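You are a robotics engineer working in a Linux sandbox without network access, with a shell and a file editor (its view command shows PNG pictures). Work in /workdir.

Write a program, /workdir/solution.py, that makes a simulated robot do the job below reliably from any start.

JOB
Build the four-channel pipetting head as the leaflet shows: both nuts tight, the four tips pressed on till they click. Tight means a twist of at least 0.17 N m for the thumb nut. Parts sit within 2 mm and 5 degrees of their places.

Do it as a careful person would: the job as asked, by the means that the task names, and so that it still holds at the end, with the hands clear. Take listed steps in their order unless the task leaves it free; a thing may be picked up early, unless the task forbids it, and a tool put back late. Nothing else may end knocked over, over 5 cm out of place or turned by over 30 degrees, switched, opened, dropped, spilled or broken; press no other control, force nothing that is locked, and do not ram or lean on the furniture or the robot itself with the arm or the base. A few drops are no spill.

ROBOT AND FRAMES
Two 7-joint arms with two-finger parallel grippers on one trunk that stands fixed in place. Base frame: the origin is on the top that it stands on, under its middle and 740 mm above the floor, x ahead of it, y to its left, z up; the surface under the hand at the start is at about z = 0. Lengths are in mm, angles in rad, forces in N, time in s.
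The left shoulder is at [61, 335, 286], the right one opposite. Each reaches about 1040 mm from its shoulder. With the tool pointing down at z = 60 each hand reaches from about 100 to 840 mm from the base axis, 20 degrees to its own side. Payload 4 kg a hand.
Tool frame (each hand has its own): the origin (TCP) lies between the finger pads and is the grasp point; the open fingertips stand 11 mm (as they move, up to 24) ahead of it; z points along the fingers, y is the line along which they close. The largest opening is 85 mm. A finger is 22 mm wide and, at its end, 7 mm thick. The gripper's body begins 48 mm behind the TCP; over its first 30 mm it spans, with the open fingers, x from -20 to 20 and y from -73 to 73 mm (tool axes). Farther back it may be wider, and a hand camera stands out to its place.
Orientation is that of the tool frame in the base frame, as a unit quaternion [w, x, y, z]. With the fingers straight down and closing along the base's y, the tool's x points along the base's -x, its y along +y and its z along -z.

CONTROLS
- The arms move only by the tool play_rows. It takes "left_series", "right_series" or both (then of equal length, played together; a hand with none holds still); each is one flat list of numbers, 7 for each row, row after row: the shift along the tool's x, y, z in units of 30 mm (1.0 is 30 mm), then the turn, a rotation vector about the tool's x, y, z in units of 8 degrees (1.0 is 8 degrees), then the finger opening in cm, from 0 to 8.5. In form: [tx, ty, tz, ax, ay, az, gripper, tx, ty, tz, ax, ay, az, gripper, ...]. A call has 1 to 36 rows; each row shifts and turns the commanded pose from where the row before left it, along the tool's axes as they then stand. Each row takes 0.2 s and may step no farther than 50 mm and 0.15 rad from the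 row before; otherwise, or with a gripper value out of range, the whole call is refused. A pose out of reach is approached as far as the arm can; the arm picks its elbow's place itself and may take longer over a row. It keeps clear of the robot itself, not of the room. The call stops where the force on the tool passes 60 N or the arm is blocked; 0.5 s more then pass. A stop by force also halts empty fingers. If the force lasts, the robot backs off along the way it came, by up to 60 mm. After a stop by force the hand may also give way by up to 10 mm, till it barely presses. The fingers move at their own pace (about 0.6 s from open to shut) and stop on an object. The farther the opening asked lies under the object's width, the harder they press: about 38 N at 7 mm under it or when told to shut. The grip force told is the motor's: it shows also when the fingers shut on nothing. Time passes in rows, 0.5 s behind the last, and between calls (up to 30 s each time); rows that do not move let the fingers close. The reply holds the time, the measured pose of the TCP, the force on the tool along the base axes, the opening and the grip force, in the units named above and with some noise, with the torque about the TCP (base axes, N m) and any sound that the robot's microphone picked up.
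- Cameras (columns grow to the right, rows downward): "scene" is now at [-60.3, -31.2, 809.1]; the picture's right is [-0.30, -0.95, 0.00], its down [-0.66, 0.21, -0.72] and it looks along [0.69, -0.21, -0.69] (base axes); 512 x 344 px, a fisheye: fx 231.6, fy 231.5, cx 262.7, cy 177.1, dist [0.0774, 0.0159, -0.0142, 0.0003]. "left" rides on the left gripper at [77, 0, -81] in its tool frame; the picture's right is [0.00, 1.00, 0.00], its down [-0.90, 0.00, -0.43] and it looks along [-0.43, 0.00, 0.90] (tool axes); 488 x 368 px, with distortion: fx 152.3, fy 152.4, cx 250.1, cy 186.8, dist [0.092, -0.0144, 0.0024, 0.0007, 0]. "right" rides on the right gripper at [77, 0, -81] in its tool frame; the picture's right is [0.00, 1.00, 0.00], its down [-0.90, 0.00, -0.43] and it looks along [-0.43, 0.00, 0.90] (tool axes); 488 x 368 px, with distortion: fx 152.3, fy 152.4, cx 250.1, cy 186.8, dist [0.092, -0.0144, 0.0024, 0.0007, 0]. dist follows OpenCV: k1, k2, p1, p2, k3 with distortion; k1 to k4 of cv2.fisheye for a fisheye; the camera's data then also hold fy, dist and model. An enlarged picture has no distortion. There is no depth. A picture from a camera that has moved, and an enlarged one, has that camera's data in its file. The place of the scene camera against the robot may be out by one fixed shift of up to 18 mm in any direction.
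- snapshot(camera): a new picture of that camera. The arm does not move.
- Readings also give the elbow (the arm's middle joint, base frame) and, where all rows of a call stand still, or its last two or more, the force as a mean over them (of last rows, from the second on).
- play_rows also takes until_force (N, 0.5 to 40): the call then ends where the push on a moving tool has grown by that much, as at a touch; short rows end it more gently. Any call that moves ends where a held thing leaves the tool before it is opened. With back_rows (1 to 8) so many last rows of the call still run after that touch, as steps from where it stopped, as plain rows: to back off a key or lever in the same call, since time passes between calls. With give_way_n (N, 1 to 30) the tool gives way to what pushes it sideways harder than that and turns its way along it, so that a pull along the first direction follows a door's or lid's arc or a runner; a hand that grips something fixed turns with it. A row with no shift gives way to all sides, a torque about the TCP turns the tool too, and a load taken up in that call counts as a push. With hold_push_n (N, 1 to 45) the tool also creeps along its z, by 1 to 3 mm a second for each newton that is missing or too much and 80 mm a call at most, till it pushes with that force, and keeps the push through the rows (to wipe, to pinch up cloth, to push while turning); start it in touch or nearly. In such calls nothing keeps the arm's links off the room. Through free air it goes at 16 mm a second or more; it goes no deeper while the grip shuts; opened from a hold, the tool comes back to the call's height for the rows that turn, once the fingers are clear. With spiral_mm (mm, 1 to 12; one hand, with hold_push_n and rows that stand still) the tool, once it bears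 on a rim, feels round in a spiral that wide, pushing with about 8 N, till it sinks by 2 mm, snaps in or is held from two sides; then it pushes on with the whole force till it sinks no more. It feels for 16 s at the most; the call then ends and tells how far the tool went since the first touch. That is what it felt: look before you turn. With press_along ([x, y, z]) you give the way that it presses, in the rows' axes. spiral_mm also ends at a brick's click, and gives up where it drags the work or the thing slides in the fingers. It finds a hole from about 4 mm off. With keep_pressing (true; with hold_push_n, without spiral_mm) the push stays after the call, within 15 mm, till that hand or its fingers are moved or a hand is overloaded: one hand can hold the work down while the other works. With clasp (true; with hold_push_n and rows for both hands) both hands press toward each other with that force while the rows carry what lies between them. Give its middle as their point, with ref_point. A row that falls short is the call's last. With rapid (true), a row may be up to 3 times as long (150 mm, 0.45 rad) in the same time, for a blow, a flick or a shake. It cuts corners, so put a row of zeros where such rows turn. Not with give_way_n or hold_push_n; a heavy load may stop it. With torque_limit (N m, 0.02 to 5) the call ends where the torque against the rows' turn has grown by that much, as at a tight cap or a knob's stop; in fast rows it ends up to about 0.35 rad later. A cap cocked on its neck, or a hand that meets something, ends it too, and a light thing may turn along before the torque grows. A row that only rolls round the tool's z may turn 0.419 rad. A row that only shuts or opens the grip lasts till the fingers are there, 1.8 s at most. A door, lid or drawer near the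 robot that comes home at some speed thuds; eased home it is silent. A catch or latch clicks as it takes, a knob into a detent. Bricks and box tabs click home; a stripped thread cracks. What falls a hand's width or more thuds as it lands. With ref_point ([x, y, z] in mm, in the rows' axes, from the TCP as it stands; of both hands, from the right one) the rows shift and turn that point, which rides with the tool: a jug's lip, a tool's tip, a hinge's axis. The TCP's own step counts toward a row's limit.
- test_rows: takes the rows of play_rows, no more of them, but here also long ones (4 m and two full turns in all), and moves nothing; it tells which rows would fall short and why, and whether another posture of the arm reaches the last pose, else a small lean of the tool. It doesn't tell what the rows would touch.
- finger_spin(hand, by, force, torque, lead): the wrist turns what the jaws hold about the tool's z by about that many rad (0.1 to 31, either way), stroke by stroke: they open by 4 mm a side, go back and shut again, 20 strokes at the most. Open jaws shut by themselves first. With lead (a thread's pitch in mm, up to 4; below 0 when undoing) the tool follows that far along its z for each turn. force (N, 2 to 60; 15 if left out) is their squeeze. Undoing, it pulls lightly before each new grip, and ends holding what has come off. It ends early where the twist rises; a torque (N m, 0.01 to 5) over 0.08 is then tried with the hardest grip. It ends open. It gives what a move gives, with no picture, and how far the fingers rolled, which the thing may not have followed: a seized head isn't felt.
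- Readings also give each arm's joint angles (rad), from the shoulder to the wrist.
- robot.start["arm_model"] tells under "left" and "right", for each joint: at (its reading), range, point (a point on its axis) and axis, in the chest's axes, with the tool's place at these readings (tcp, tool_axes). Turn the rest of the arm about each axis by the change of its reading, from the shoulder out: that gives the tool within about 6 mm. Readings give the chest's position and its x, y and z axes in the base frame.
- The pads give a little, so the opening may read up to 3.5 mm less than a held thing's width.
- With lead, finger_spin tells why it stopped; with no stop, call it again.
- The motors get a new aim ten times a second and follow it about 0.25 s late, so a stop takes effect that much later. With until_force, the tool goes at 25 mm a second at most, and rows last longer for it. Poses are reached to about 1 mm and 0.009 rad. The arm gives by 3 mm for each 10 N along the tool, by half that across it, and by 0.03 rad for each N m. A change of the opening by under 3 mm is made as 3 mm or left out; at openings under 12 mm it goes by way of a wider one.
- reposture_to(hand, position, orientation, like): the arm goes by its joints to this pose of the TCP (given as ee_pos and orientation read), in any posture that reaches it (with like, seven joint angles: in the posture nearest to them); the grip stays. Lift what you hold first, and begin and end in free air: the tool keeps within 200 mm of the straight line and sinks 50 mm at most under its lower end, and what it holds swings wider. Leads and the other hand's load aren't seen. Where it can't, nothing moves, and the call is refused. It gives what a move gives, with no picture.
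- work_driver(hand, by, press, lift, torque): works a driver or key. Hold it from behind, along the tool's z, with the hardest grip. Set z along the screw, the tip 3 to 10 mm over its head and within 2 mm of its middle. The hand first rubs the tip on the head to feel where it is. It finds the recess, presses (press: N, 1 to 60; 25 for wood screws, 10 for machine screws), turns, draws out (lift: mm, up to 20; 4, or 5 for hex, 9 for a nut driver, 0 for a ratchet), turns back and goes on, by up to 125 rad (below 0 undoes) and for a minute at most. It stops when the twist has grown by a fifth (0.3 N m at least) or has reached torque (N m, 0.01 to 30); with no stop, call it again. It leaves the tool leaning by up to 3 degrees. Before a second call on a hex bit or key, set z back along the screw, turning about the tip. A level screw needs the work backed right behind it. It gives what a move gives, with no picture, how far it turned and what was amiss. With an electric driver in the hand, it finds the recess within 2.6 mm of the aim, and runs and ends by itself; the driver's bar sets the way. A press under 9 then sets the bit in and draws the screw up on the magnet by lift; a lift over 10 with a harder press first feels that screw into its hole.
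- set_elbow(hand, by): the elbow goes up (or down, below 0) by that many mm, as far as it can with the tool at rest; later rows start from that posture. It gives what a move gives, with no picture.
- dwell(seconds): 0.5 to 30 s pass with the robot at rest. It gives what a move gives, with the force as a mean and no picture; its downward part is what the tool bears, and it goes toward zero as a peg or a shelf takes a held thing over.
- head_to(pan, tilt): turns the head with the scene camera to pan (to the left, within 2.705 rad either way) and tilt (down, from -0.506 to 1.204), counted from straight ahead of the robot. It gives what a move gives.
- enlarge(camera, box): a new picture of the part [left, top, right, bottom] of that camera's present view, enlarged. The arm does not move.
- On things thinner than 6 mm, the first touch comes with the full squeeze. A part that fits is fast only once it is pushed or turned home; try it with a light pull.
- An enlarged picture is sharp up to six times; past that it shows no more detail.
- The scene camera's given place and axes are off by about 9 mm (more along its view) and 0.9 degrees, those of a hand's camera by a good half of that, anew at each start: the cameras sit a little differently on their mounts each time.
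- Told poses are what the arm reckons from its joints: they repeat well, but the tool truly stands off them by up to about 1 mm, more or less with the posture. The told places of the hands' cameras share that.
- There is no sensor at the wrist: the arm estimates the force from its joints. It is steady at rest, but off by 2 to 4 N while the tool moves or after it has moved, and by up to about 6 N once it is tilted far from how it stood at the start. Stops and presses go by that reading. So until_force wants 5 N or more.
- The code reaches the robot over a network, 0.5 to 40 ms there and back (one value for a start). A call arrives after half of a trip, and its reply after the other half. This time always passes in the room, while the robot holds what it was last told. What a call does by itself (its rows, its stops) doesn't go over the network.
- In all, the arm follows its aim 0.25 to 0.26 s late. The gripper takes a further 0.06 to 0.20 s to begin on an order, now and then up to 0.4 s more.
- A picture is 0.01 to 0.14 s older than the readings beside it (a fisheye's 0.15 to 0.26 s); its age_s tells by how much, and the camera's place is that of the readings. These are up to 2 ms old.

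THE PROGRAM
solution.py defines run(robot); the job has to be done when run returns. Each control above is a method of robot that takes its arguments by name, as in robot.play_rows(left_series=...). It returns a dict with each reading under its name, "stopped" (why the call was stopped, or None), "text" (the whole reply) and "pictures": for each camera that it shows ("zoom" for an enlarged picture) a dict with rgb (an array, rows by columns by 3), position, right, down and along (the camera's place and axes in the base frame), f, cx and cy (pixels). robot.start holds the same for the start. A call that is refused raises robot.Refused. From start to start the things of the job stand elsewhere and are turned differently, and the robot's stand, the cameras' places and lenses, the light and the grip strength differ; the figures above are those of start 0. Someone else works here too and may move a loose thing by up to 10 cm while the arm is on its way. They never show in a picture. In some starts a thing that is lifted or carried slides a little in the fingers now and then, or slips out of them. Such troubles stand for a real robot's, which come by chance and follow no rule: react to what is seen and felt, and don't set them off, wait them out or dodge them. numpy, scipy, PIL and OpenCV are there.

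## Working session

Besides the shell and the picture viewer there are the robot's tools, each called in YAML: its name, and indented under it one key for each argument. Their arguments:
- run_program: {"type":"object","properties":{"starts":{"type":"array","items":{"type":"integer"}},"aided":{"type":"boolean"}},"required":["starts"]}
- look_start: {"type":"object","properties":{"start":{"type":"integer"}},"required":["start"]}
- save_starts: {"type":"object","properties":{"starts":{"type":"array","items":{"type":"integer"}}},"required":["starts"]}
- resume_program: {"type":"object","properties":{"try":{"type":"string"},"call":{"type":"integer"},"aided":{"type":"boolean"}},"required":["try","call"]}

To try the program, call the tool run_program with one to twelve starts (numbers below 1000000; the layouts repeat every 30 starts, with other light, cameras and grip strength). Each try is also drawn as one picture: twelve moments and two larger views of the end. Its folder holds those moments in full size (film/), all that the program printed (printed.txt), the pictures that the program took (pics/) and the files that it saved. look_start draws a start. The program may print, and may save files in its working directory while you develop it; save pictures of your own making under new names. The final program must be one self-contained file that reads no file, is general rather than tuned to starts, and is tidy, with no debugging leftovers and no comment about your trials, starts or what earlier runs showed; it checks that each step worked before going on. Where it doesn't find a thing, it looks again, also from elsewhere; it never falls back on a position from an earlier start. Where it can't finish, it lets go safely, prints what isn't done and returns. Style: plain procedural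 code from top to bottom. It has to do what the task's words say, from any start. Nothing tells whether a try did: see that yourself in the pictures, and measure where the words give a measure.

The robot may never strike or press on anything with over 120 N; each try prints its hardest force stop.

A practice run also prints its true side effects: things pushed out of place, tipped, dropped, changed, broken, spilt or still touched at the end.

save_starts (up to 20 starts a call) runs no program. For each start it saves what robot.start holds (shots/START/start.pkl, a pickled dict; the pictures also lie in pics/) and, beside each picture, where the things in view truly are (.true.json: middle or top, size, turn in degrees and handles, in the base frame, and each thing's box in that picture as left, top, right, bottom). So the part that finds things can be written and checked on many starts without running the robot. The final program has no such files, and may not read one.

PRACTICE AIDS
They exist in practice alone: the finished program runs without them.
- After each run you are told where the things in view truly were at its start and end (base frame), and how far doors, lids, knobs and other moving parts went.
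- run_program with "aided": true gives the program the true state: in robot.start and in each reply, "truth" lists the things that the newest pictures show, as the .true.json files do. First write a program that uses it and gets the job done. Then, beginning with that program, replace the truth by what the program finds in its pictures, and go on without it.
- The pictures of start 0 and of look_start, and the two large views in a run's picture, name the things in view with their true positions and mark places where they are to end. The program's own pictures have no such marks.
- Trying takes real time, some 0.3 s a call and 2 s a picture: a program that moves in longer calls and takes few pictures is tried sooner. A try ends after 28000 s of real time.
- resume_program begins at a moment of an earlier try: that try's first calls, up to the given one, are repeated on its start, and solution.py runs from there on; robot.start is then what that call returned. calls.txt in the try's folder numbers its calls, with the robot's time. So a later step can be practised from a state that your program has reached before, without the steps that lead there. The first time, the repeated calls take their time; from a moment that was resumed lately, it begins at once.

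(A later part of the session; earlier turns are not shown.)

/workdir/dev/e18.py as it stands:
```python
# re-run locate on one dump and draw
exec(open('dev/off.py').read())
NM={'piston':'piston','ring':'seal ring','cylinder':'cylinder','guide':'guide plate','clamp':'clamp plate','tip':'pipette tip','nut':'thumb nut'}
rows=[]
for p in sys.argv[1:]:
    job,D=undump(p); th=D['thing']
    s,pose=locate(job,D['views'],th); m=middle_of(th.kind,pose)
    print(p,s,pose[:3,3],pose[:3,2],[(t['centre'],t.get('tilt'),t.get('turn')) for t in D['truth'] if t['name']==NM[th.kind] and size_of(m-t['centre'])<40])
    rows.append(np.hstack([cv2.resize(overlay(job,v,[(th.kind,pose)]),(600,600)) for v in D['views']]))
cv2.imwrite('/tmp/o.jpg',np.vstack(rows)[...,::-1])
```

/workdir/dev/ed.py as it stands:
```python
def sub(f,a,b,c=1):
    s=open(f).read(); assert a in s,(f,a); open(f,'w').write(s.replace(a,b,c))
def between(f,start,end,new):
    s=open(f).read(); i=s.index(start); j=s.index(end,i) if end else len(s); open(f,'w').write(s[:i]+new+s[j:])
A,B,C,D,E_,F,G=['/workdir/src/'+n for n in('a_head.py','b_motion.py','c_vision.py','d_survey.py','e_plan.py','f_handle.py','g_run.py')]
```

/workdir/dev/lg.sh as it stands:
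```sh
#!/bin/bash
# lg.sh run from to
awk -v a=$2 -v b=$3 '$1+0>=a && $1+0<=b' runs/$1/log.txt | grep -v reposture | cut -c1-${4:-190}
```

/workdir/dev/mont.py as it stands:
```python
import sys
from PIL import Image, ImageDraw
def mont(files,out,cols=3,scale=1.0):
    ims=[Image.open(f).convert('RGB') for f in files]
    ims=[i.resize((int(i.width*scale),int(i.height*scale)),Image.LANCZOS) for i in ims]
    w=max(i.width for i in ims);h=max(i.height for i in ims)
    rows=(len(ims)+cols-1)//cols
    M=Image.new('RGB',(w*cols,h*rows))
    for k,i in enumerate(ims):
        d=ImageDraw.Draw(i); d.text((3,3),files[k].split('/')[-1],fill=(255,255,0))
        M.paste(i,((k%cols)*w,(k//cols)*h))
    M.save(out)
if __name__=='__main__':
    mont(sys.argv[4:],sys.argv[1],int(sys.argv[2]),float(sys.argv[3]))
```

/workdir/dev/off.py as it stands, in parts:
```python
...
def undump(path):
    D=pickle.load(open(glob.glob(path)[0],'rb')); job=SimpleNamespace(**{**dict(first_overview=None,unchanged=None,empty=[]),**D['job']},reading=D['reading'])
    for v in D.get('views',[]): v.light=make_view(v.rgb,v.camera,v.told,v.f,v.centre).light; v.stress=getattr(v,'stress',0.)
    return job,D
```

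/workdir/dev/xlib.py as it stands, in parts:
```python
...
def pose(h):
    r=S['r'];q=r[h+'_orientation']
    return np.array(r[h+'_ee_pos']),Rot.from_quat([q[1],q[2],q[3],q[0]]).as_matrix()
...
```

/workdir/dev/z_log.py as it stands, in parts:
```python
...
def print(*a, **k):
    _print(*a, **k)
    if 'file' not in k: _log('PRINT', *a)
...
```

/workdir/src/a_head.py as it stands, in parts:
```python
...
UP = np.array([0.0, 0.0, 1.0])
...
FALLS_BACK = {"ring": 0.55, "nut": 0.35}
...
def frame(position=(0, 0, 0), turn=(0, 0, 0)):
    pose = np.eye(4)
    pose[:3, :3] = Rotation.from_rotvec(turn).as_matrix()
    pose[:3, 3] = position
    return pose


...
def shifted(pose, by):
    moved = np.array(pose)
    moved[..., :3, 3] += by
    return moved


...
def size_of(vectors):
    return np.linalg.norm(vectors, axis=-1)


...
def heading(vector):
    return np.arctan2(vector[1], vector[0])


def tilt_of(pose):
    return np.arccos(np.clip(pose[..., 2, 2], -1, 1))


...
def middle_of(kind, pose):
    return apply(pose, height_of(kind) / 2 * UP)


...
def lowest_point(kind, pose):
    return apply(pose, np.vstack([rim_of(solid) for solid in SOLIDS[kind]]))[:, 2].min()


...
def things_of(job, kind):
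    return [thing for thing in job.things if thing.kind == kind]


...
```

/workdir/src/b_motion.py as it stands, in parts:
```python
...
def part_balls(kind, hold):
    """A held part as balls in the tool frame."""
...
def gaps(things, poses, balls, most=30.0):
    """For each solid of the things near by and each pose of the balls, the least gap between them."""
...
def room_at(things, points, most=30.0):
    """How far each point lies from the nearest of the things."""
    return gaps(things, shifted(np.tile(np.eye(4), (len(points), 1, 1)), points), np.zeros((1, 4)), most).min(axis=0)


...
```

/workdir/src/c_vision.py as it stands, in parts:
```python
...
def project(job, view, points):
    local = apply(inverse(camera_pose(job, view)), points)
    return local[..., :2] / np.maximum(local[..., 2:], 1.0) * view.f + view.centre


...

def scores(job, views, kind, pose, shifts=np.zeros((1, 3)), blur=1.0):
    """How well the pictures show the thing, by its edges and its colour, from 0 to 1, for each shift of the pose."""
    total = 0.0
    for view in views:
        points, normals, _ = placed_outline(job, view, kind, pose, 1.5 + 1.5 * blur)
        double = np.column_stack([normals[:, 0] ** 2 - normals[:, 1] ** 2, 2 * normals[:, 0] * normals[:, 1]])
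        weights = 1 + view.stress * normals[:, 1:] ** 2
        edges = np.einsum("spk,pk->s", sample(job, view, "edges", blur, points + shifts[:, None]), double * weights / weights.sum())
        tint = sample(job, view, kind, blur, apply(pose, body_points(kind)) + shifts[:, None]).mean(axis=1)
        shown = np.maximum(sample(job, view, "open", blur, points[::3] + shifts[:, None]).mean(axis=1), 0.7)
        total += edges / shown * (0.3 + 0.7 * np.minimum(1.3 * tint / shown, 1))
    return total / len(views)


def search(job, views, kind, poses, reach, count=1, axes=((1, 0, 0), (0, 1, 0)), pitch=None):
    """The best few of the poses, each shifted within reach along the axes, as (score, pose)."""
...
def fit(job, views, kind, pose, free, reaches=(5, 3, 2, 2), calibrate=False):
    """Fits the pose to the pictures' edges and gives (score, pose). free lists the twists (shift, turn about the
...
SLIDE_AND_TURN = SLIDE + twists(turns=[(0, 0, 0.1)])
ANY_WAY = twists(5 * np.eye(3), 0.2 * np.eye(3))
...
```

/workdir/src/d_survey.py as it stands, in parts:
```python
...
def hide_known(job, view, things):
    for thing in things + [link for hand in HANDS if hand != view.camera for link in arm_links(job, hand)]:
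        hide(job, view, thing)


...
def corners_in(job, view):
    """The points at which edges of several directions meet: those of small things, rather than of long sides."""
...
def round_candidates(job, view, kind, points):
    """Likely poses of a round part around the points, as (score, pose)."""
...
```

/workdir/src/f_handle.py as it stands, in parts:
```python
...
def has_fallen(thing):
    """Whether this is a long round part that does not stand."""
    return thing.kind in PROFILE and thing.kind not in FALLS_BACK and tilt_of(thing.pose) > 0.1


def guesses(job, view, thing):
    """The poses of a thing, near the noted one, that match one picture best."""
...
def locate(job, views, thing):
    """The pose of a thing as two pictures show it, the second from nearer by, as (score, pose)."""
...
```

```bash
cd /workdir && grep -n "DROP\|PRINT\|NUDGE\|new \|locate cyl\|locate nut" runs/030_start75/log.txt | cut -c1-200 | head -70; dev/lg.sh 030_start69 800 1060 260 | head -24
```

```text
66: 457.6 c301 locate cylinder left 0.65 [243.25 -57.09   0.  ] tilt 0.00 moved [ 0.47 -0.02  0.  ] TRUE d=[ 0.25 -0.09 -0.35] tilt 0 031_loc.jpg
72: 483.4 c323 locate cylinder left 0.63 [512.9  -20.52   0.  ] tilt 0.00 moved [-0.18  0.18  0.  ] TRUE d=[-0.1   0.48 -0.35] tilt 0 034_loc.jpg
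78: 510.8 c345 locate cylinder left 0.63 [ 192.38 -203.85    0.  ] tilt 0.00 moved [ 0.36 -0.02  0.  ] TRUE d=[ 0.38  0.15 -0.35] tilt 0 037_loc.jpg
81: 520.3 c354 DROP cylinder [ 200.4  -194.29   94.5 ]
83: 523.3 c356 PRINT Trying again: simulated slip.
86: 531.3 c375     new cylinder [ 204.53 -202.54    8.  ] tilt 1.57 TRUE d=[ 0.04 -0.57  0.  ] tilt 90
89: 566.1 c382 locate cylinder right 0.64 [ 204.81 -201.53    8.  ] tilt 1.55 moved [0.35 0.99 0.52] TRUE d=[0.38 0.42 0.52] tilt 90 039_loc.jpg
97: 599.6 c405 locate cylinder right 0.65 [455.63   4.97   0.  ] tilt 0.00 moved [ 0.51 -0.12 -0.04] TRUE d=[-0.37 -0.03 -0.35] tilt 0 042_loc.jpg
100: 608.1 c414 DROP cylinder [454.82   4.13  36.4 ]
101: 610.9 c416 PRINT Trying again: simulated slip.
104: 618.9 c435     new cylinder [416.53  -5.2    8.  ] tilt 1.57 TRUE d=[21.    6.36  0.  ] tilt 90
107: 656.6 c445 locate cylinder right 0.57 [456.71   5.36   8.3 ] tilt 1.58 moved [-20.89  -6.07   0.07] TRUE d=[0.11 0.29 0.07] tilt 90 044_loc.jpg
117: 710.8 c467 locate cylinder right 0.69 [187.37 131.01   8.  ] tilt 1.56 moved [-0.04  1.05  0.3 ] TRUE d=[-0.28  0.23  0.31] tilt 90 047_loc.jpg
125: 747.4 c490 locate cylinder right 0.60 [455.06   5.68   0.  ] tilt 0.00 moved [-0.11 -0.01 -0.01] TRUE d=[ 0.06 -0.32 -0.35] tilt 0 050_loc.jpg
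132: 804.3 c515 locate cylinder right 0.24 [ 535.06 -322.03   19.89] tilt 1.61 moved [-4.76 -9.44 10.74] TRUE d=[23.52 -0.4  10.74] tilt 90 053_loc.jpg
133: 804.3 c515 PRINT Trying again: the cylinder is not where it was.
156: 955.9 c597     new cylinder [477.2  297.14  22.  ] tilt 1.57 TRUE d=[115.94 306.1  -89.  ] tilt 0
158: 971.1 c604 locate cylinder left 0.35 [437.65 297.28   7.99] tilt 1.51 moved [ 23.09  -8.4  -12.13] TRUE d=[ 139.04  297.71 -101.13] tilt 0 074_loc.jpg
159: 971.1 c604 PRINT Trying again: the cylinder is not where it was.
163: 994.9 c625     new cylinder [484.18 150.32   8.  ] tilt 1.57 TRUE d=[ 123.6   162.44 -103.  ] tilt 0
165:1025.9 c633 locate cylinder left 0.00 [427.25 193.04  -2.38] tilt 1.49 moved [ 4.02 26.02 -7.96] TRUE d=[ 127.62  188.46 -110.96] tilt 0 077_loc.jpg
166:1025.9 c633 PRINT Trying again: the cylinder is not where it was.
170:1048.3 c655     new cylinder [507.42 286.57  22.  ] tilt 1.57 TRUE d=[145.91 287.57 -89.  ] tilt 0
173:1069.1 c665 locate cylinder right 0.00 [441.22 282.57  -2.  ] tilt 1.48 moved [ -3.35  -4.33 -21.14] TRUE d=[ 142.56  283.25 -110.14] tilt 0 080_loc.jpg
174:1069.1 c665 PRINT Trying again: the cylinder is not where it was.
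178:1089.2 c686     new cylinder [478.29 193.33  14.  ] tilt 1.57 TRUE d=[150.85 228.88 -97.  ] tilt 0
180:1113.7 c694 locate cylinder left 0.00 [491.72 177.48   2.88] tilt 1.58 moved [ 13.1  -15.82 -11.52] TRUE d=[ 163.95  213.05 -108.52] tilt 0 083_loc.jpg
181:1113.7 c694 PRINT Trying again: the cylinder is not where it was.
186:1140.7 c718     new cylinder [436.11 284.88   8.  ] tilt 1.57 TRUE d=[ 137.41  284.17 -103.  ] tilt 0
188:1169.2 c726 locate cylinder left 0.00 [484.81 243.03   3.12] tilt 1.57 moved [22.5  -5.91 -4.73] TRUE d=[ 159.91  278.27 -107.73] tilt 0 087_loc.jpg
189:1169.2 c726 PRINT Trying again: the cylinder is not where it was.
216:1345.7 c830     new cylinder [ 541.53 -279.98    8.  ] tilt 1.57 TRUE d=[ 28.42 -21.61   0.  ] tilt 90
218:1389.2 c839 locate cylinder right 0.00 [ 529.35 -261.21    3.6 ] tilt 1.58 moved [-11.19  18.76  -4.63] TRUE d=[17.24 -2.86 -4.63] tilt 90 111_loc.jpg
219:1389.2 c839 PRINT Trying again: the cylinder is not where it was.
242:1536.3 c919     new cylinder [522.17 318.87   8.  ] tilt 1.57 TRUE d=[ 183.15  292.53 -103.  ] tilt 0
244:1563.9 c927 locate cylinder left 0.00 [468.89 307.51   3.07] tilt 1.68 moved [-13.    15.38  -8.29] TRUE d=[ 170.15  307.91 -111.29] tilt 0 132_loc.jpg
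245:1563.9 c927 PRINT Trying again: the cylinder is not where it was.
249:1583.6 c948     new cylinder [376.89 288.42   8.  ] tilt 1.57 TRUE d=[  47.82  260.78 -103.  ] tilt 0
251:1617.7 c956 locate cylinder left 0.28 [381.05 204.24  13.2 ] tilt 1.70 moved [ -0.59 -21.39   1.13] TRUE d=[  47.23  239.39 -101.87] tilt 0 135_loc.jpg
252:1617.7 c956 PRINT Trying again: the cylinder is not where it was.
291:1935.4 c1099     new cylinder [ 515.13 -258.16    8.  ] tilt 1.57 TRUE d=[1.41 0.24 0.  ] tilt 90
294:1961.8 c1110 locate cylinder right 0.53 [ 513.85 -259.02    8.  ] tilt 1.54 moved [-1.04 -0.86  1.02] TRUE d=[ 0.36 -0.62  1.02] tilt 90 171_loc.jpg
303:2002.0 c1133 locate cylinder right 0.70 [187.87 130.76   8.  ] tilt 1.55 moved [0.61 0.32 0.49] TRUE d=[-0.77 -0.14  0.5 ] tilt 90 174_loc.jpg
311:2038.1 c1156 locate cylinder right 0.60 [454.54   5.13   0.  ] tilt 0.00 moved [-0.34 -0.38 -0.02] TRUE d=[-0.46  0.13 -0.35] tilt 0 177_loc.jpg
324:2110.9 c1205 locate nut left 0.00 [399.4  -84.87 -13.03] tilt 0.05 moved [-14.08  -4.45 -13.04]  183_loc.jpg
325:2110.9 c1205 PRINT Trying again: the thumb nut is not where it was.
328:2118.0 c1223     new nut [434.77  -3.53   0.  ] tilt 0.00 
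329:2129.7 c1230 locate nut left 0.73 [118.3 -26.7   0. ] tilt 0.00 moved [ 0.   -0.05  0.  ]  185_loc.jpg
332:2141.5 c1239 DROP nut [323.54  31.44 179.81]
333:2144.4 c1241 PRINT Trying again: simulated slip.
336:2151.9 c1260     new nut [219.07  54.53   0.  ] tilt 0.00 
337:2162.9 c1267 locate nut right 0.62 [434.57  -3.73   0.  ] tilt 0.00 moved [-0.21 -0.2   0.  ]  187_loc.jpg
340:2172.5 c1276 DROP nut [434.67  -4.16 172.6 ]
342:2175.4 c1278 PRINT Trying again: simulated slip.
345:2181.5 c1297     new nut [393.2   64.47   5.75] tilt 0.50 
346:2192.4 c1304 locate nut right 0.65 [220.15  54.43  14.23] tilt 3.12 moved [ 1.22 -0.09  0.23]  189_loc.jpg
349:2211.0 c1311 locate nut right 0.63 [395.81  59.53  14.29] tilt 3.12 moved [ 4.92 -2.29 -4.6 ]  190_loc.jpg
352:2211.0 c1311 NUDGE nut [220.15  54.43  14.23]
357:2244.0 c1335     new nut [218.79  -9.66   0.  ] tilt 0.00 
358:2255.5 c1342 locate nut left 0.66 [220.14  -9.88  14.27] tilt 3.12 moved [ 1.24 -0.11  0.27]  192_loc.jpg
361:2255.5 c1342 NUDGE nut [395.81  59.53  14.29]
367:2296.9 c1369     new nut [435.51  13.46   0.  ] tilt 0.00 
368:2307.8 c1376 locate nut right 0.69 [437.45  13.49  14.2 ] tilt 3.12 moved [2.06 0.01 0.2 ]  194_loc.jpg
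371:2331.3 c1387 locate nut left 0.83 [437.8   13.97  14.2 ] tilt 3.12 moved [ 0.24  0.62 -0.01]  195_loc.jpg
382:2391.7 c1414 locate nut right 0.63 [161.64 129.98  12.15] tilt 1.58 moved [-0.85  0.09  0.07]  198_loc.jpg
391:2424.3 c1437 locate nut right 0.60 [454.07  79.7    0.  ] tilt 0.00 moved [-0.67 -1.25  0.  ]  201_loc.jpg
406:2648.1 c1467 NUDGE nut [220.14  -9.88  14.27]
411:2673.5 c1491     new nut [221.12 -73.11   0.  ] tilt 0.00 
412:2685.1 c1498 locate nut left 0.72 [222.44 -73.61  14.25] tilt 3.12 moved [ 1.29 -0.35  0.25]  205_loc.jpg
414:2685.1 c1498 NUDGE nut [222.44 -73.61  14.25]
 802.9 c646 update scene masked gone [] missing [] 060_upd.jpg 0s
 802.9 c646     new nut [  60.69 -156.99    0.  ] tilt 0.00 
 813.2 c653 locate nut right 0.39 [ 392.92 -258.62    0.  ] tilt 0.00 moved [-1.08  0.31  0.  ]  061_loc.jpg
 813.2 c654 grasp nut right hold [ 0.    0.   27.74] lean -0.00 tilt 0.00 roll -0.60 strain 0.75
 817.6 c657   feel 9  off [ 0.68 -0.18  0.46] F [0.6, 0.9, 1.6] 
 826.5 c663   held 1 0.46 0.46 d [-0.05  0.2   0.49] dlean 0.000 open 23.6  062_held.jpg
 829.9 c665   feel 9  off [0.56 0.64 2.6 ] F [0.1, -0.7, 6.7] foot 133.4
 833.9 c668 seat nut 0.51 [ 0.6   0.33 -0.19]  063_seat.jpg real 1600
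 843.2 c671   feel 9  off [ 0.51 -0.51  1.4 ] F [1.9, -0.6, 1.4] 
 845.6 c673     finger_spin right 910.5 [ 1.23  0.3   0.44  2.06 -0.16  0.83 -1.56] [279.5, -67.4, 159.8] fingers rolled: 16.005 strokes: 6
 917.4 c675     finger_spin right 982.2 [ 1.6   0.4   0.95  2.07 -0.4   0.89 -1.86] [279.5, -67.7, 158.8] fingers rolled: 16.005 strokes: 6
 989.5 c677     finger_spin stopped: the twist at the wrist rose to the torque asked for
 989.5 c677     finger_spin right 1020.3 [ 1.38  0.34  0.64  2.06 -0.26  0.84 -0.79] [279.1, -67.0, 157.7] fingers rolled: 6.004 strokes: 4
1025.8 c679     finger_spin stopped: the twist at the wrist rose to the torque asked for
1025.8 c679     finger_spin right 1037.1 [ 1.    0.3   0.15  2.05 -0.05  0.81  0.96] [279.5, -66.9, 157.4] fingers rolled: 0.017 strokes: 2
1042.8 c683 tightened [278.49 -67.89 128.  ] 
1060.0 c693 locate nut left 0.63 [  61.36 -156.35   14.15] tilt 3.13 moved [0.75 0.66 0.15]  064_loc.jpg
1060.0 c693   plan nut [  61.36 -156.35   14.15] ('left', np.float64(7.2), False) 4s
1060.0 c695     test_rows left hand would fall short: row 16, 17, 18, 19, 23, 24 (row 16: the arm would meet the robot's body; short by 8.0 mm and 0.105 rad; another posture of the arm reaches the last pose)
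1060.0 c696     test_rows left hand would fall short: row 23, 30, 31, 32, 33 (row 23: the arm would meet the robot's body; short by 3.0 mm and 0.052 rad; another posture of the arm reaches the last pose)
1060.0 c697     test_rows left hand would fall short: row 20, 21, 22, 24, 25, 26 (row 20: the arm would meet the robot's body; short by 6.0 mm and 0.035 rad; another posture of the arm reaches the last pose)
1060.0 c698     test_rows left hand would fall short: row 16, 17, 18, 19 (row 16: the arm would meet the robot's body; short by 3.0 mm and 0.052 rad; another posture of the arm reaches the last pose)
1060.0 c699     test_rows left hand would fall short: row 29, 30, 31, 32 (row 29: the arm would meet the robot's body; short by 16.0 mm and 0.0 rad; another posture of the arm reaches the last pose)
1060.0 c700     test_rows left hand would fall short: row 17, 18, 19, 24 (row 17: the arm would meet the robot's body; short by 6.0 mm and 0.087 rad; another posture of the arm reaches the last pose)
```

```bash
cd /workdir && python3 dev/e18.py runs/030_start75/dbg/053_loc.pkl runs/030_start74/dbg/075_loc.pkl; python3 - <<'E'
exec(open('/workdir/dev/off.py').read())
for p in ('053','111'):
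    job,D=undump(f'/workdir/runs/030_start75/dbg/{p}_loc.pkl'); th=D['thing']; print(th.pose[:3,2],middle_of(th.kind,th.pose),th.seen_by)
E
grep -n "update" runs/030_start75/log.txt | head -8 | cut -c1-250
```

```text
runs/030_start75/dbg/053_loc.pkl 0.2369822778193142 [ 535.06 -322.03   19.89] [ 0.01  1.   -0.04] [([512.0, -290.0, 8.0], 90, None)]
runs/030_start74/dbg/075_loc.pkl 0.26549230401649865 [341.55 -90.23   6.03] [-0.5   0.    0.86] []
[-0.04  1.    0.  ] [ 540.27 -280.96    8.  ] scene
[-0.04 -1.    0.  ] [ 540.42 -311.61    8.  ] scene
8: 119.9 c83 update scene  gone [] missing [] 003_upd.jpg 106s
85: 531.3 c375 update scene masked gone [] missing [] 038_upd.jpg 8s
103: 618.9 c435 update scene masked gone [] missing [] 043_upd.jpg 6s
135: 812.4 c533 update scene masked gone [] missing ['cylinder'] 054_upd.jpg 4s
136: 826.8 c537 update right masked gone [] missing ['cylinder'] 055_upd.jpg 1s
137: 831.0 c540 update right masked gone [] missing ['cylinder'] 056_upd.jpg 1s
138: 836.4 c543 update right masked gone [] missing ['cylinder'] 057_upd.jpg 1s
139: 841.0 c546 update right masked gone [] missing ['cylinder'] 058_upd.jpg 0s
```

View /tmp/o.jpg

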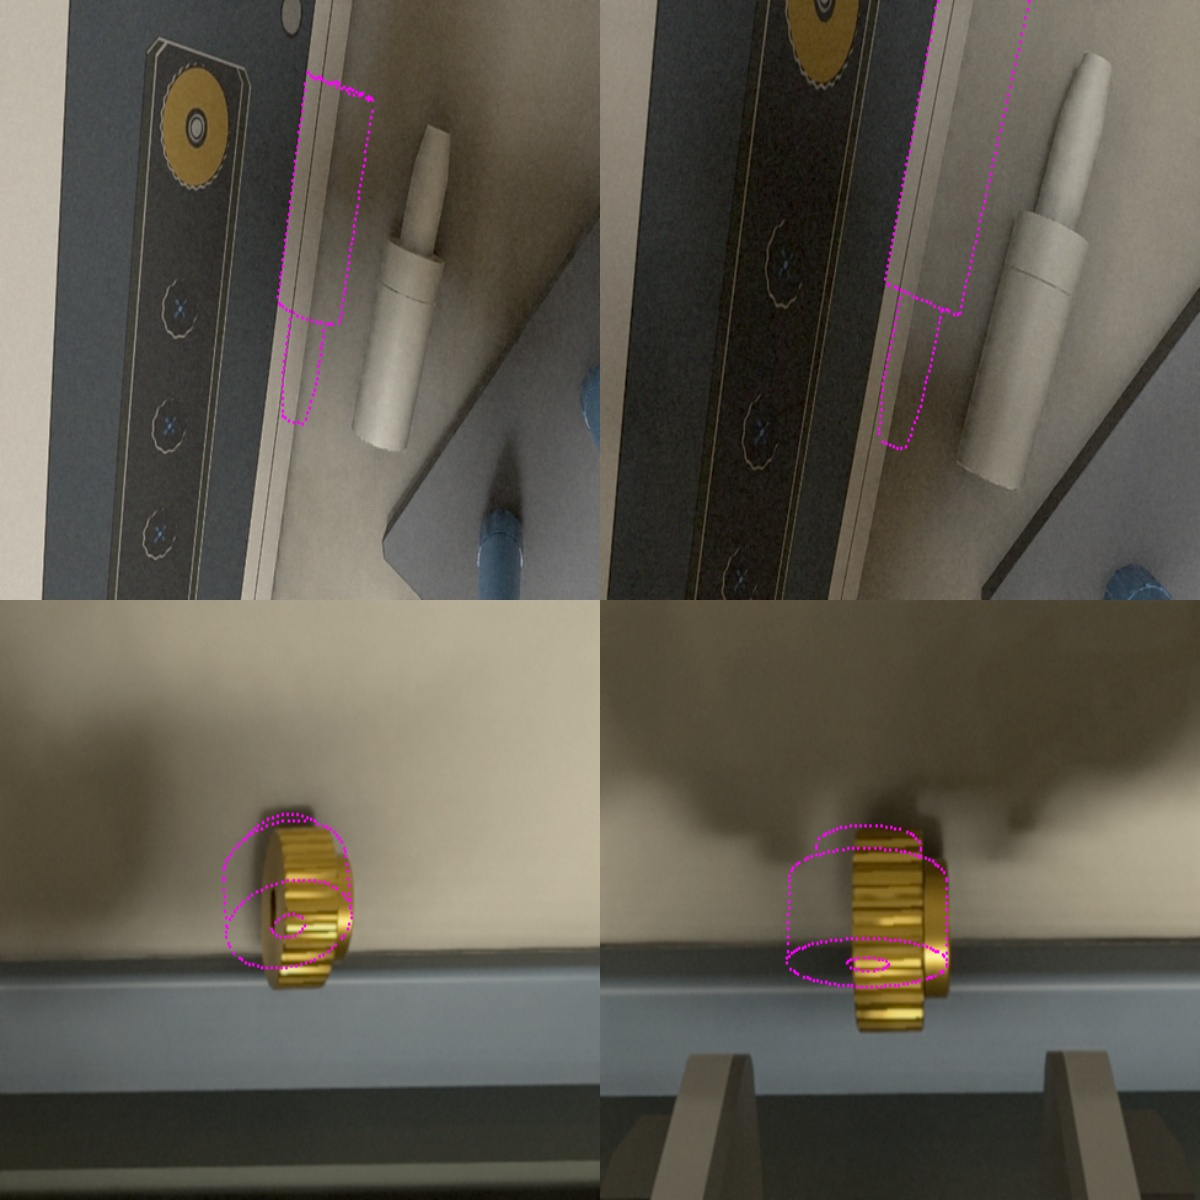

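```bash
cd /workdir && ls runs/030_start75/dbg/*ovw* | head -3; cat > /tmp/t.py <<'E'
exec(open('dev/off.py').read())
job,D=undump('runs/030_start75/dbg/003_ovw.pkl'); v=D['views'][0]
hide_known(job,v,job.things)
lf=things_of(job,'leaflet')[0]; print(lf.pose[:3,3])
for mid,yaw in(((512,-290,8),-np.pi/2),((540.3,-281,8),np.pi/2)):
    p=frame(mid,(0,0,yaw))@frame(turn=(0,np.pi/2,0))@frame(-31.6*UP)
    s,p=fit(job,[v],'cylinder',search(job,[v],'cylinder',[p],4)[0][1],SLIDE_AND_TURN)
    print(s,middle_of('cylinder',p),gaps([lf],p[None],part_balls('cylinder',np.eye(4))*[1,1,1,0]).min())
pts=corners_in(job,v); print([p for p in pts if size_of(p-[520,-290,10])<60],len(pts))
for s,p in round_candidates(job,v,'cylinder',[p for p in pts if size_of(p-[520,-290,10])<60]): print(s,middle_of('cylinder',p),p[:3,2])
u=project(job,v,[520,-290,0]).astype(int); im=v.rgb[u[1]-110:u[1]+110,u[0]-110:u[0]+110]
cv2.imwrite('/tmp/o.jpg',cv2.resize(im,None,fx=3,fy=3,interpolation=cv2.INTER_CUBIC)[...,::-1])
job,D=undump('runs/030_start74/dbg/075_loc.pkl'); V=D['views']
for yaw in (np.pi/2,-np.pi/2):
    p=frame((334,-93,12),(0,0,yaw))@frame(turn=(0,np.pi/2,0))@frame(-7*UP)
    s,p=fit(job,V,'nut',p,ANY_WAY,(8,5,3,2,2)); print(s,middle_of('nut',p),p[:3,2],[scores(job,[v],'nut',p)[0] for v in V])
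th=D['thing']
for v in V: print([(middle_of('nut',p),p[:3,2]) for p in guesses(job,v,th)])
E
python3 /tmp/t.py
```

```text
runs/030_start75/dbg/003_ovw.pkl
runs/030_start75/dbg/038_ovw.pkl
runs/030_start75/dbg/043_ovw.pkl
[ 538.2 -145.     4. ]
0.4268798727767623 [ 511.94 -289.26    8.  ] 25.147242986897673
0.49907363089118434 [ 540.49 -284.85    8.  ] -0.8877298865075431
[array([ 507.  , -269.57,   10.  ]), array([ 476.32, -306.23,   10.  ]), array([ 554.88, -332.44,   10.  ]), array([ 504.01, -250.12,   10.  ]), array([ 530.2 , -277.81,   10.  ]), array([ 482.3 , -290.52,   10.  ]), array([ 504.75, -307.74,   10.  ]), array([ 521.21, -323.45,   10.  ])] 120
0.49437363247940797 [ 521.52 -305.87    8.  ] [-0.11 -0.99  0.  ]
0.2762165106153538 [ 511.9 -302.2    8. ] [-0.01 -1.    0.  ]
0.3836076728849724 [ 511.94 -289.3     8.  ] [-0.03 -1.    0.  ]
0.4907967902447549 [ 521.63 -305.8     8.  ] [-0.11 -0.99  0.  ]
0.39894519139829193 [ 511.92 -289.27    8.  ] [-0.03 -1.    0.  ]
0.4661555832674468 [ 521.22 -305.68    8.  ] [-0.13 -0.99  0.  ]
0.5227896348121649 [ 521.38 -305.87    8.  ] [-0.12 -0.99  0.  ]
-0.016205674421449726 [334.25 -92.93  12.21] [ 0.02  1.   -0.  ] [np.float64(0.08892981301881533), np.float64(-0.12134116186171479)]
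0.10307343864969865 [334.46 -92.94  12.4 ] [ 0.08 -0.99  0.11] [np.float64(0.1417373749485905), np.float64(0.06440950235080678)]
[(array([336.06, -94.95,   7.  ]), array([0., 0., 1.])), (array([331.17, -99.1 ,  13.88]), array([-0.84, -0.07,  0.54])), (array([331.74, -99.96,  13.88]), array([-0.84,  0.  ,  0.54])), (array([333.49, -96.66,   7.  ]), array([ 0.,  0., -1.])), (array([332.6 , -98.82,  13.88]), array([-0.84,  0.  ,  0.54]))]
[(array([330.92, -91.52,   7.  ]), array([0., 0., 1.])), (array([337.36, -90.75,  11.9 ]), array([-0.48,  0.  ,  0.88])), (array([336.51, -91.18,  11.9 ]), array([-0.48,  0.04,  0.88])), (array([336.22, -95.04,  11.9 ]), array([-0.48,  0.04,  0.88])), (array([338.57, -90.79,  13.88]), array([-0.84,  0.07,  0.54]))]
```

View /tmp/o.jpg

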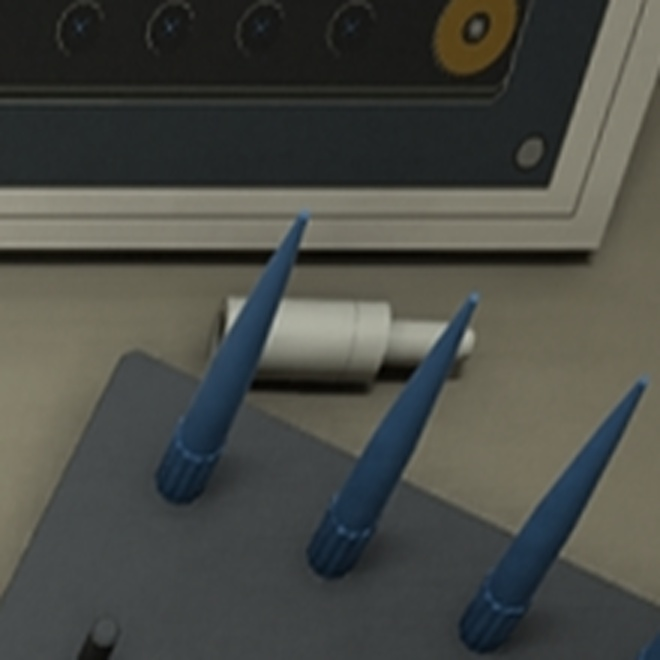

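```bash
cd /workdir && python3 - <<'E'
import glob,re,collections,numpy as np
S=collections.defaultdict(list)
for f in glob.glob('runs/0[23][0-9]_start*/log.txt'):
    if f[5:8] not in('022','028','030'): continue
    L=open(f).read().split('\n')
    for i,l in enumerate(L):
        m=re.search(r'seat (\w+) (-?[\d.]+) ',l)
        if m and 'set_down' not in L[i+1]: S[m[1]].append((float(m[2]),f[5:16],l.split('_seat')[0][-3:]))
for k,v in S.items():
    v.sort(); print(k,len(v),v[:9],'median',v[len(v)//2][0])
E
cat > /tmp/t.py <<'E'
exec(open('dev/off.py').read())
for r in('71','76','77'):
    f=sorted(glob.glob(f'runs/030_start{r}/dbg/*_nudge.pkl'))[0]
    job,D=undump(f); thing=D['thing']; print(f,thing.kind,thing.pose[:3,3],thing.pose[:3,2],things_of(job,'base')[0].pose[:3,3])
    others, balls = [other for other in job.things if other is not thing], part_balls(thing.kind, np.eye(4))
    firm = [other for other in others if other.kind not in FALLS_BACK or not other.seen_by]
    middle=middle_of(thing.kind,thing.pose)
    for yaw in heading(thing.pose[:3, 2]) + np.arange(16) * np.pi / 8:
        way = np.array([np.cos(yaw), np.sin(yaw), 0])
        slid = np.array([shifted(thing.pose, length * way + 2 * UP) for length in range(5, 70, 5)])
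        length = 5 * np.argmin([*(gaps(firm, slid, balls).min(axis=0) > -2), False])
        behind = middle - np.outer(np.arange(10, 130, 2), way)
        behind = behind[np.argmax(room_at([thing], behind) > 16)]
        behind[2] = lowest_point(thing.kind, thing.pose) + 2.5
        if length>10: print('  ',way,length,behind,room_at([o for o in others if o.kind!='table'],[behind]))
E
python3 /tmp/t.py; python3 dev/mont.py /tmp/o.jpg 2 0.6 runs/030_start71/dbg/016_seat.jpg runs/030_start71/dbg/049_loc.jpg runs/030_start77/dbg/031_loc.jpg $(ls runs/030_start76/dbg/*loc.jpg | tail -1)
```

```text
piston 102 [(0.21, '030_start71', '016'), (0.35, '022_start33', '015'), (0.38, '030_start75', '015'), (0.39, '028_start49', '013'), (0.4, '028_start41', '009'), (0.4, '030_start73', '038'), (0.41, '022_start37', '015'), (0.42, '022_start32', '026'), (0.42, '028_start42', '015')] median 0.53
guide 20 [(0.33, '022_start36', '019'), (0.35, '022_start37', '018'), (0.36, '028_start43', '021'), (0.38, '022_start33', '018'), (0.38, '028_start49', '022'), (0.41, '022_start34', '019'), (0.41, '030_start76', '024'), (0.42, '030_start69', '022'), (0.43, '022_start31', '021')] median 0.43
ring 79 [(0.08, '030_start73', '050'), (0.1, '028_start44', '025'), (0.12, '022_start32', '032'), (0.16, '022_start40', '027'), (0.2, '022_start40', '040'), (0.21, '022_start31', '024'), (0.21, '022_start36', '025'), (0.21, '030_start76', '027'), (0.22, '022_start38', '023')] median 0.35
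cylinder 64 [(0.35, '022_start36', '040'), (0.39, '022_start36', '043'), (0.44, '030_start76', '053'), (0.49, '030_start76', '047'), (0.55, '028_start49', '042'), (0.56, '022_start35', '041'), (0.57, '030_start73', '063'), (0.58, '030_start75', '179'), (0.59, '022_start38', '038')] median 0.66
clamp 16 [(0.53, '022_start36', '046'), (0.54, '022_start33', '045'), (0.55, '030_start76', '061'), (0.56, '030_start73', '072'), (0.56, '030_start75', '182'), (0.57, '028_start43', '058'), (0.57, '028_start49', '055'), (0.57, '030_start69', '058'), (0.58, '022_start31', '063')] median 0.58
nut 26 [(0.51, '022_start40', '061'), (0.51, '030_start69', '063'), (0.59, '022_start33', '048'), (0.59, '022_start36', '049'), (0.59, '022_start38', '051'), (0.59, '028_start42', '064'), (0.61, '030_start73', '081'), (0.62, '022_start31', '066'), (0.62, '030_start72', '072')] median 0.63
tip 39 [(0.11, '030_start73', '089'), (0.37, '022_start33', '061'), (0.38, '030_start75', '232'), (0.39, '028_start43', '080'), (0.39, '030_start73', '093'), (0.41, '022_start33', '064'), (0.43, '022_start34', '072'), (0.43, '030_start75', '235'), (0.44, '022_start35', '065')] median 0.52
runs/030_start71/dbg/050_nudge.pkl piston [313.38  29.     3.89] [-0.01 -1.   -0.02] [280.4    4.96   0.  ]
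runs/030_start76/dbg/070_nudge.pkl nut [ 106.5  -303.61   12.12] [ 0.86 -0.5  -0.01] [279.96 -45.22   0.  ]
runs/030_start77/dbg/032_nudge.pkl piston [250.43 -44.74  11.65] [ 0.82 -0.57 -0.01] [ 335.5  -151.96    0.  ]
   [ 0.82 -0.57  0.  ] 65 [236.91 -35.28   6.96] [25.37]
   [ 0.98 -0.22  0.  ] 65 [229.76 -56.43   6.96] [27.28]
   [0.98 0.17 0.  ] 65 [248.98 -74.79   6.96] [0.71]
   [0.84 0.54 0.  ] 65 [264.2  -81.43   6.96] [-1.04]
   [0.57 0.82 0.  ] 65 [271.82 -86.56   6.96] [-1.04]
   [0.22 0.98 0.  ] 65 [279.25 -91.96   6.96] [-1.04]
   [-0.17  0.98  0.  ] 55 [ 290.   -100.04    6.96] [-1.04]
   [-0.54  0.84  0.  ] 45 [ 313.47 -114.06    6.96] [-1.04]
   [-0.82  0.57  0.  ] 40 [ 331.96 -101.78    6.96] [-1.04]
```

View /tmp/o.jpg

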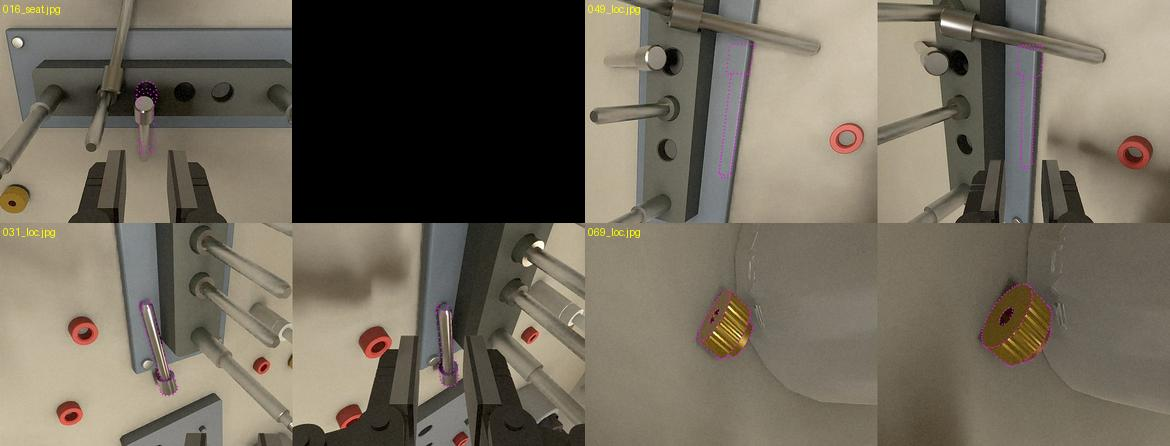

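```bash
cd /workdir && python3 - <<'E'
exec(open('dev/ed.py').read())
sub(C,'''def scores(job, views, kind, pose, shifts=np.zeros((1, 3)), blur=1.0):
    """How well the pictures show the thing, by its edges and its colour, from 0 to 1, for each shift of the pose."""''','''def scores(job, views, kind, pose, shifts=np.zeros((1, 3)), blur=1.0, balance=0.0):
    """How well the pictures show the thing, by its edges and its colour, from 0 to 1, for each shift of the pose.
    With a balance of 1 its ends count as much as its long sides, so that mere stripes score nothing."""''')
sub(C,"weights = 1 + view.stress * normals[:, 1:] ** 2\n","weights = 1 + view.stress * normals[:, 1:] ** 2 - balance * double @ double.mean(axis=0)[:, None]\n")
E
cat > dev/e20.py <<'E'
# plain vs balanced scores of located long lying parts
exec(open('dev/off.py').read())
NM={'piston':'piston','cylinder':'cylinder','tip':'pipette tip'}
for p in sorted(glob.glob(sys.argv[1])):
    job,D=undump(p); th=D['thing']
    if th.kind not in NM or not has_fallen(th): continue
    s,pose=locate(job,D['views'],th); m=middle_of(th.kind,pose)
    c=[size_of(m-t['centre']) for t in D['truth'] if t['name']==NM[th.kind]]
    print(p[5:16],p[-11:-8],'%-8s %.2f bal %.2f'%(th.kind,s,scores(job,D['views'],th.kind,pose,balance=1)[0]),'tilt %.2f'%tilt_of(pose),'err %.0f'%min(c+[999]),flush=True)
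E
(python3 dev/e20.py 'runs/030_start*/dbg/*_loc.pkl' > /tmp/a.txt &  python3 dev/e20.py 'runs/02[28]_start*/dbg/*_loc.pkl' > /tmp/b.txt; wait); cat /tmp/a.txt /tmp/b.txt | sort -k6 -n
```

```text
030_start71 023 piston   0.22 bal 0.13 tilt 1.65 err 20
030_start75 083 cylinder 0.00 bal 0.13 tilt 1.58 err 290
030_start75 053 cylinder 0.24 bal 0.14 tilt 1.61 err 26
030_start75 135 cylinder 0.28 bal 0.14 tilt 1.70 err 264
030_start75 111 cylinder 0.00 bal 0.18 tilt 1.58 err 18
030_start71 040 piston   0.21 bal 0.20 tilt 1.64 err 23
030_start71 021 piston   0.32 bal 0.21 tilt 1.59 err 68
030_start71 038 piston   0.33 bal 0.21 tilt 1.57 err 57
030_start71 032 piston   0.29 bal 0.23 tilt 1.63 err 22
030_start71 034 piston   0.34 bal 0.24 tilt 1.59 err 45
030_start71 019 piston   0.33 bal 0.25 tilt 1.58 err 51
030_start71 036 piston   0.33 bal 0.25 tilt 1.59 err 45
030_start75 087 cylinder 0.00 bal 0.25 tilt 1.57 err 339
028_start47 031 piston   0.37 bal 0.26 tilt 1.63 err 1
030_start71 049 piston   0.36 bal 0.27 tilt 1.59 err 52
030_start75 132 cylinder 0.00 bal 0.27 tilt 1.68 err 369
030_start75 080 cylinder 0.00 bal 0.28 tilt 1.48 err 336
030_start73 033 piston   0.53 bal 0.29 tilt 1.59 err 1
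030_start73 031 piston   0.45 bal 0.30 tilt 1.68 err 4
030_start75 077 cylinder 0.00 bal 0.30 tilt 1.49 err 253
028_start47 028 piston   0.39 bal 0.33 tilt 1.61 err 0
030_start75 074 cylinder 0.35 bal 0.33 tilt 1.51 err 344
028_start47 062 piston   0.47 bal 0.34 tilt 1.63 err 2
028_start47 054 piston   0.45 bal 0.36 tilt 1.63 err 1
028_start47 037 piston   0.45 bal 0.37 tilt 1.63 err 2
028_start47 042 piston   0.45 bal 0.37 tilt 1.63 err 1
028_start47 068 piston   0.46 bal 0.37 tilt 1.63 err 1
028_start47 045 piston   0.47 bal 0.38 tilt 1.63 err 0
028_start47 048 piston   0.48 bal 0.38 tilt 1.63 err 1
028_start47 051 piston   0.48 bal 0.38 tilt 1.63 err 0
030_start71 031 piston   0.52 bal 0.38 tilt 1.83 err 8
028_start47 057 piston   0.44 bal 0.39 tilt 1.62 err 1
028_start47 065 piston   0.46 bal 0.39 tilt 1.63 err 0
030_start77 025 piston   0.60 bal 0.44 tilt 1.59 err 1
030_start71 025 piston   0.55 bal 0.49 tilt 1.61 err 1
030_start75 171 cylinder 0.53 bal 0.51 tilt 1.54 err 1
030_start77 031 piston   0.59 bal 0.51 tilt 1.58 err 1
028_start43 082 tip      0.72 bal 0.53 tilt 1.60 err 1
030_start75 044 cylinder 0.57 bal 0.53 tilt 1.58 err 0
028_start42 037 cylinder 0.62 bal 0.54 tilt 1.55 err 2
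028_start42 076 tip      0.76 bal 0.54 tilt 1.59 err 242
030_start74 050 cylinder 0.63 bal 0.55 tilt 1.54 err 1
030_start73 097 tip      0.71 bal 0.59 tilt 1.62 err 1
030_start72 047 cylinder 0.61 bal 0.60 tilt 1.69 err 1
030_start72 049 cylinder 0.65 bal 0.60 tilt 1.72 err 2
030_start75 039 cylinder 0.64 bal 0.60 tilt 1.55 err 1
022_start34 041 cylinder 0.67 bal 0.62 tilt 1.55 err 1
022_start34 044 cylinder 0.67 bal 0.62 tilt 1.55 err 1
030_start72 039 cylinder 0.67 bal 0.62 tilt 1.56 err 1
030_start72 041 cylinder 0.66 bal 0.62 tilt 1.56 err 1
030_start73 100 tip      0.69 bal 0.62 tilt 1.62 err 2
028_start43 081 tip      0.74 bal 0.67 tilt 1.62 err 1
030_start75 047 cylinder 0.69 bal 0.67 tilt 1.56 err 0
030_start75 174 cylinder 0.70 bal 0.67 tilt 1.55 err 1
030_start72 052 cylinder 0.72 bal 0.68 tilt 1.56 err 1
028_start42 048 cylinder 0.71 bal 0.69 tilt 1.57 err 0
030_start74 055 cylinder 0.72 bal 0.70 tilt 1.57 err 1
028_start42 040 cylinder 0.74 bal 0.71 tilt 1.55 err 1
030_start74 053 cylinder 0.74 bal 0.71 tilt 1.58 err 1
028_start42 042 cylinder 0.73 bal 0.74 tilt 1.55 err 1
030_start72 048 cylinder 0.77 bal 0.76 tilt 1.73 err 1
```

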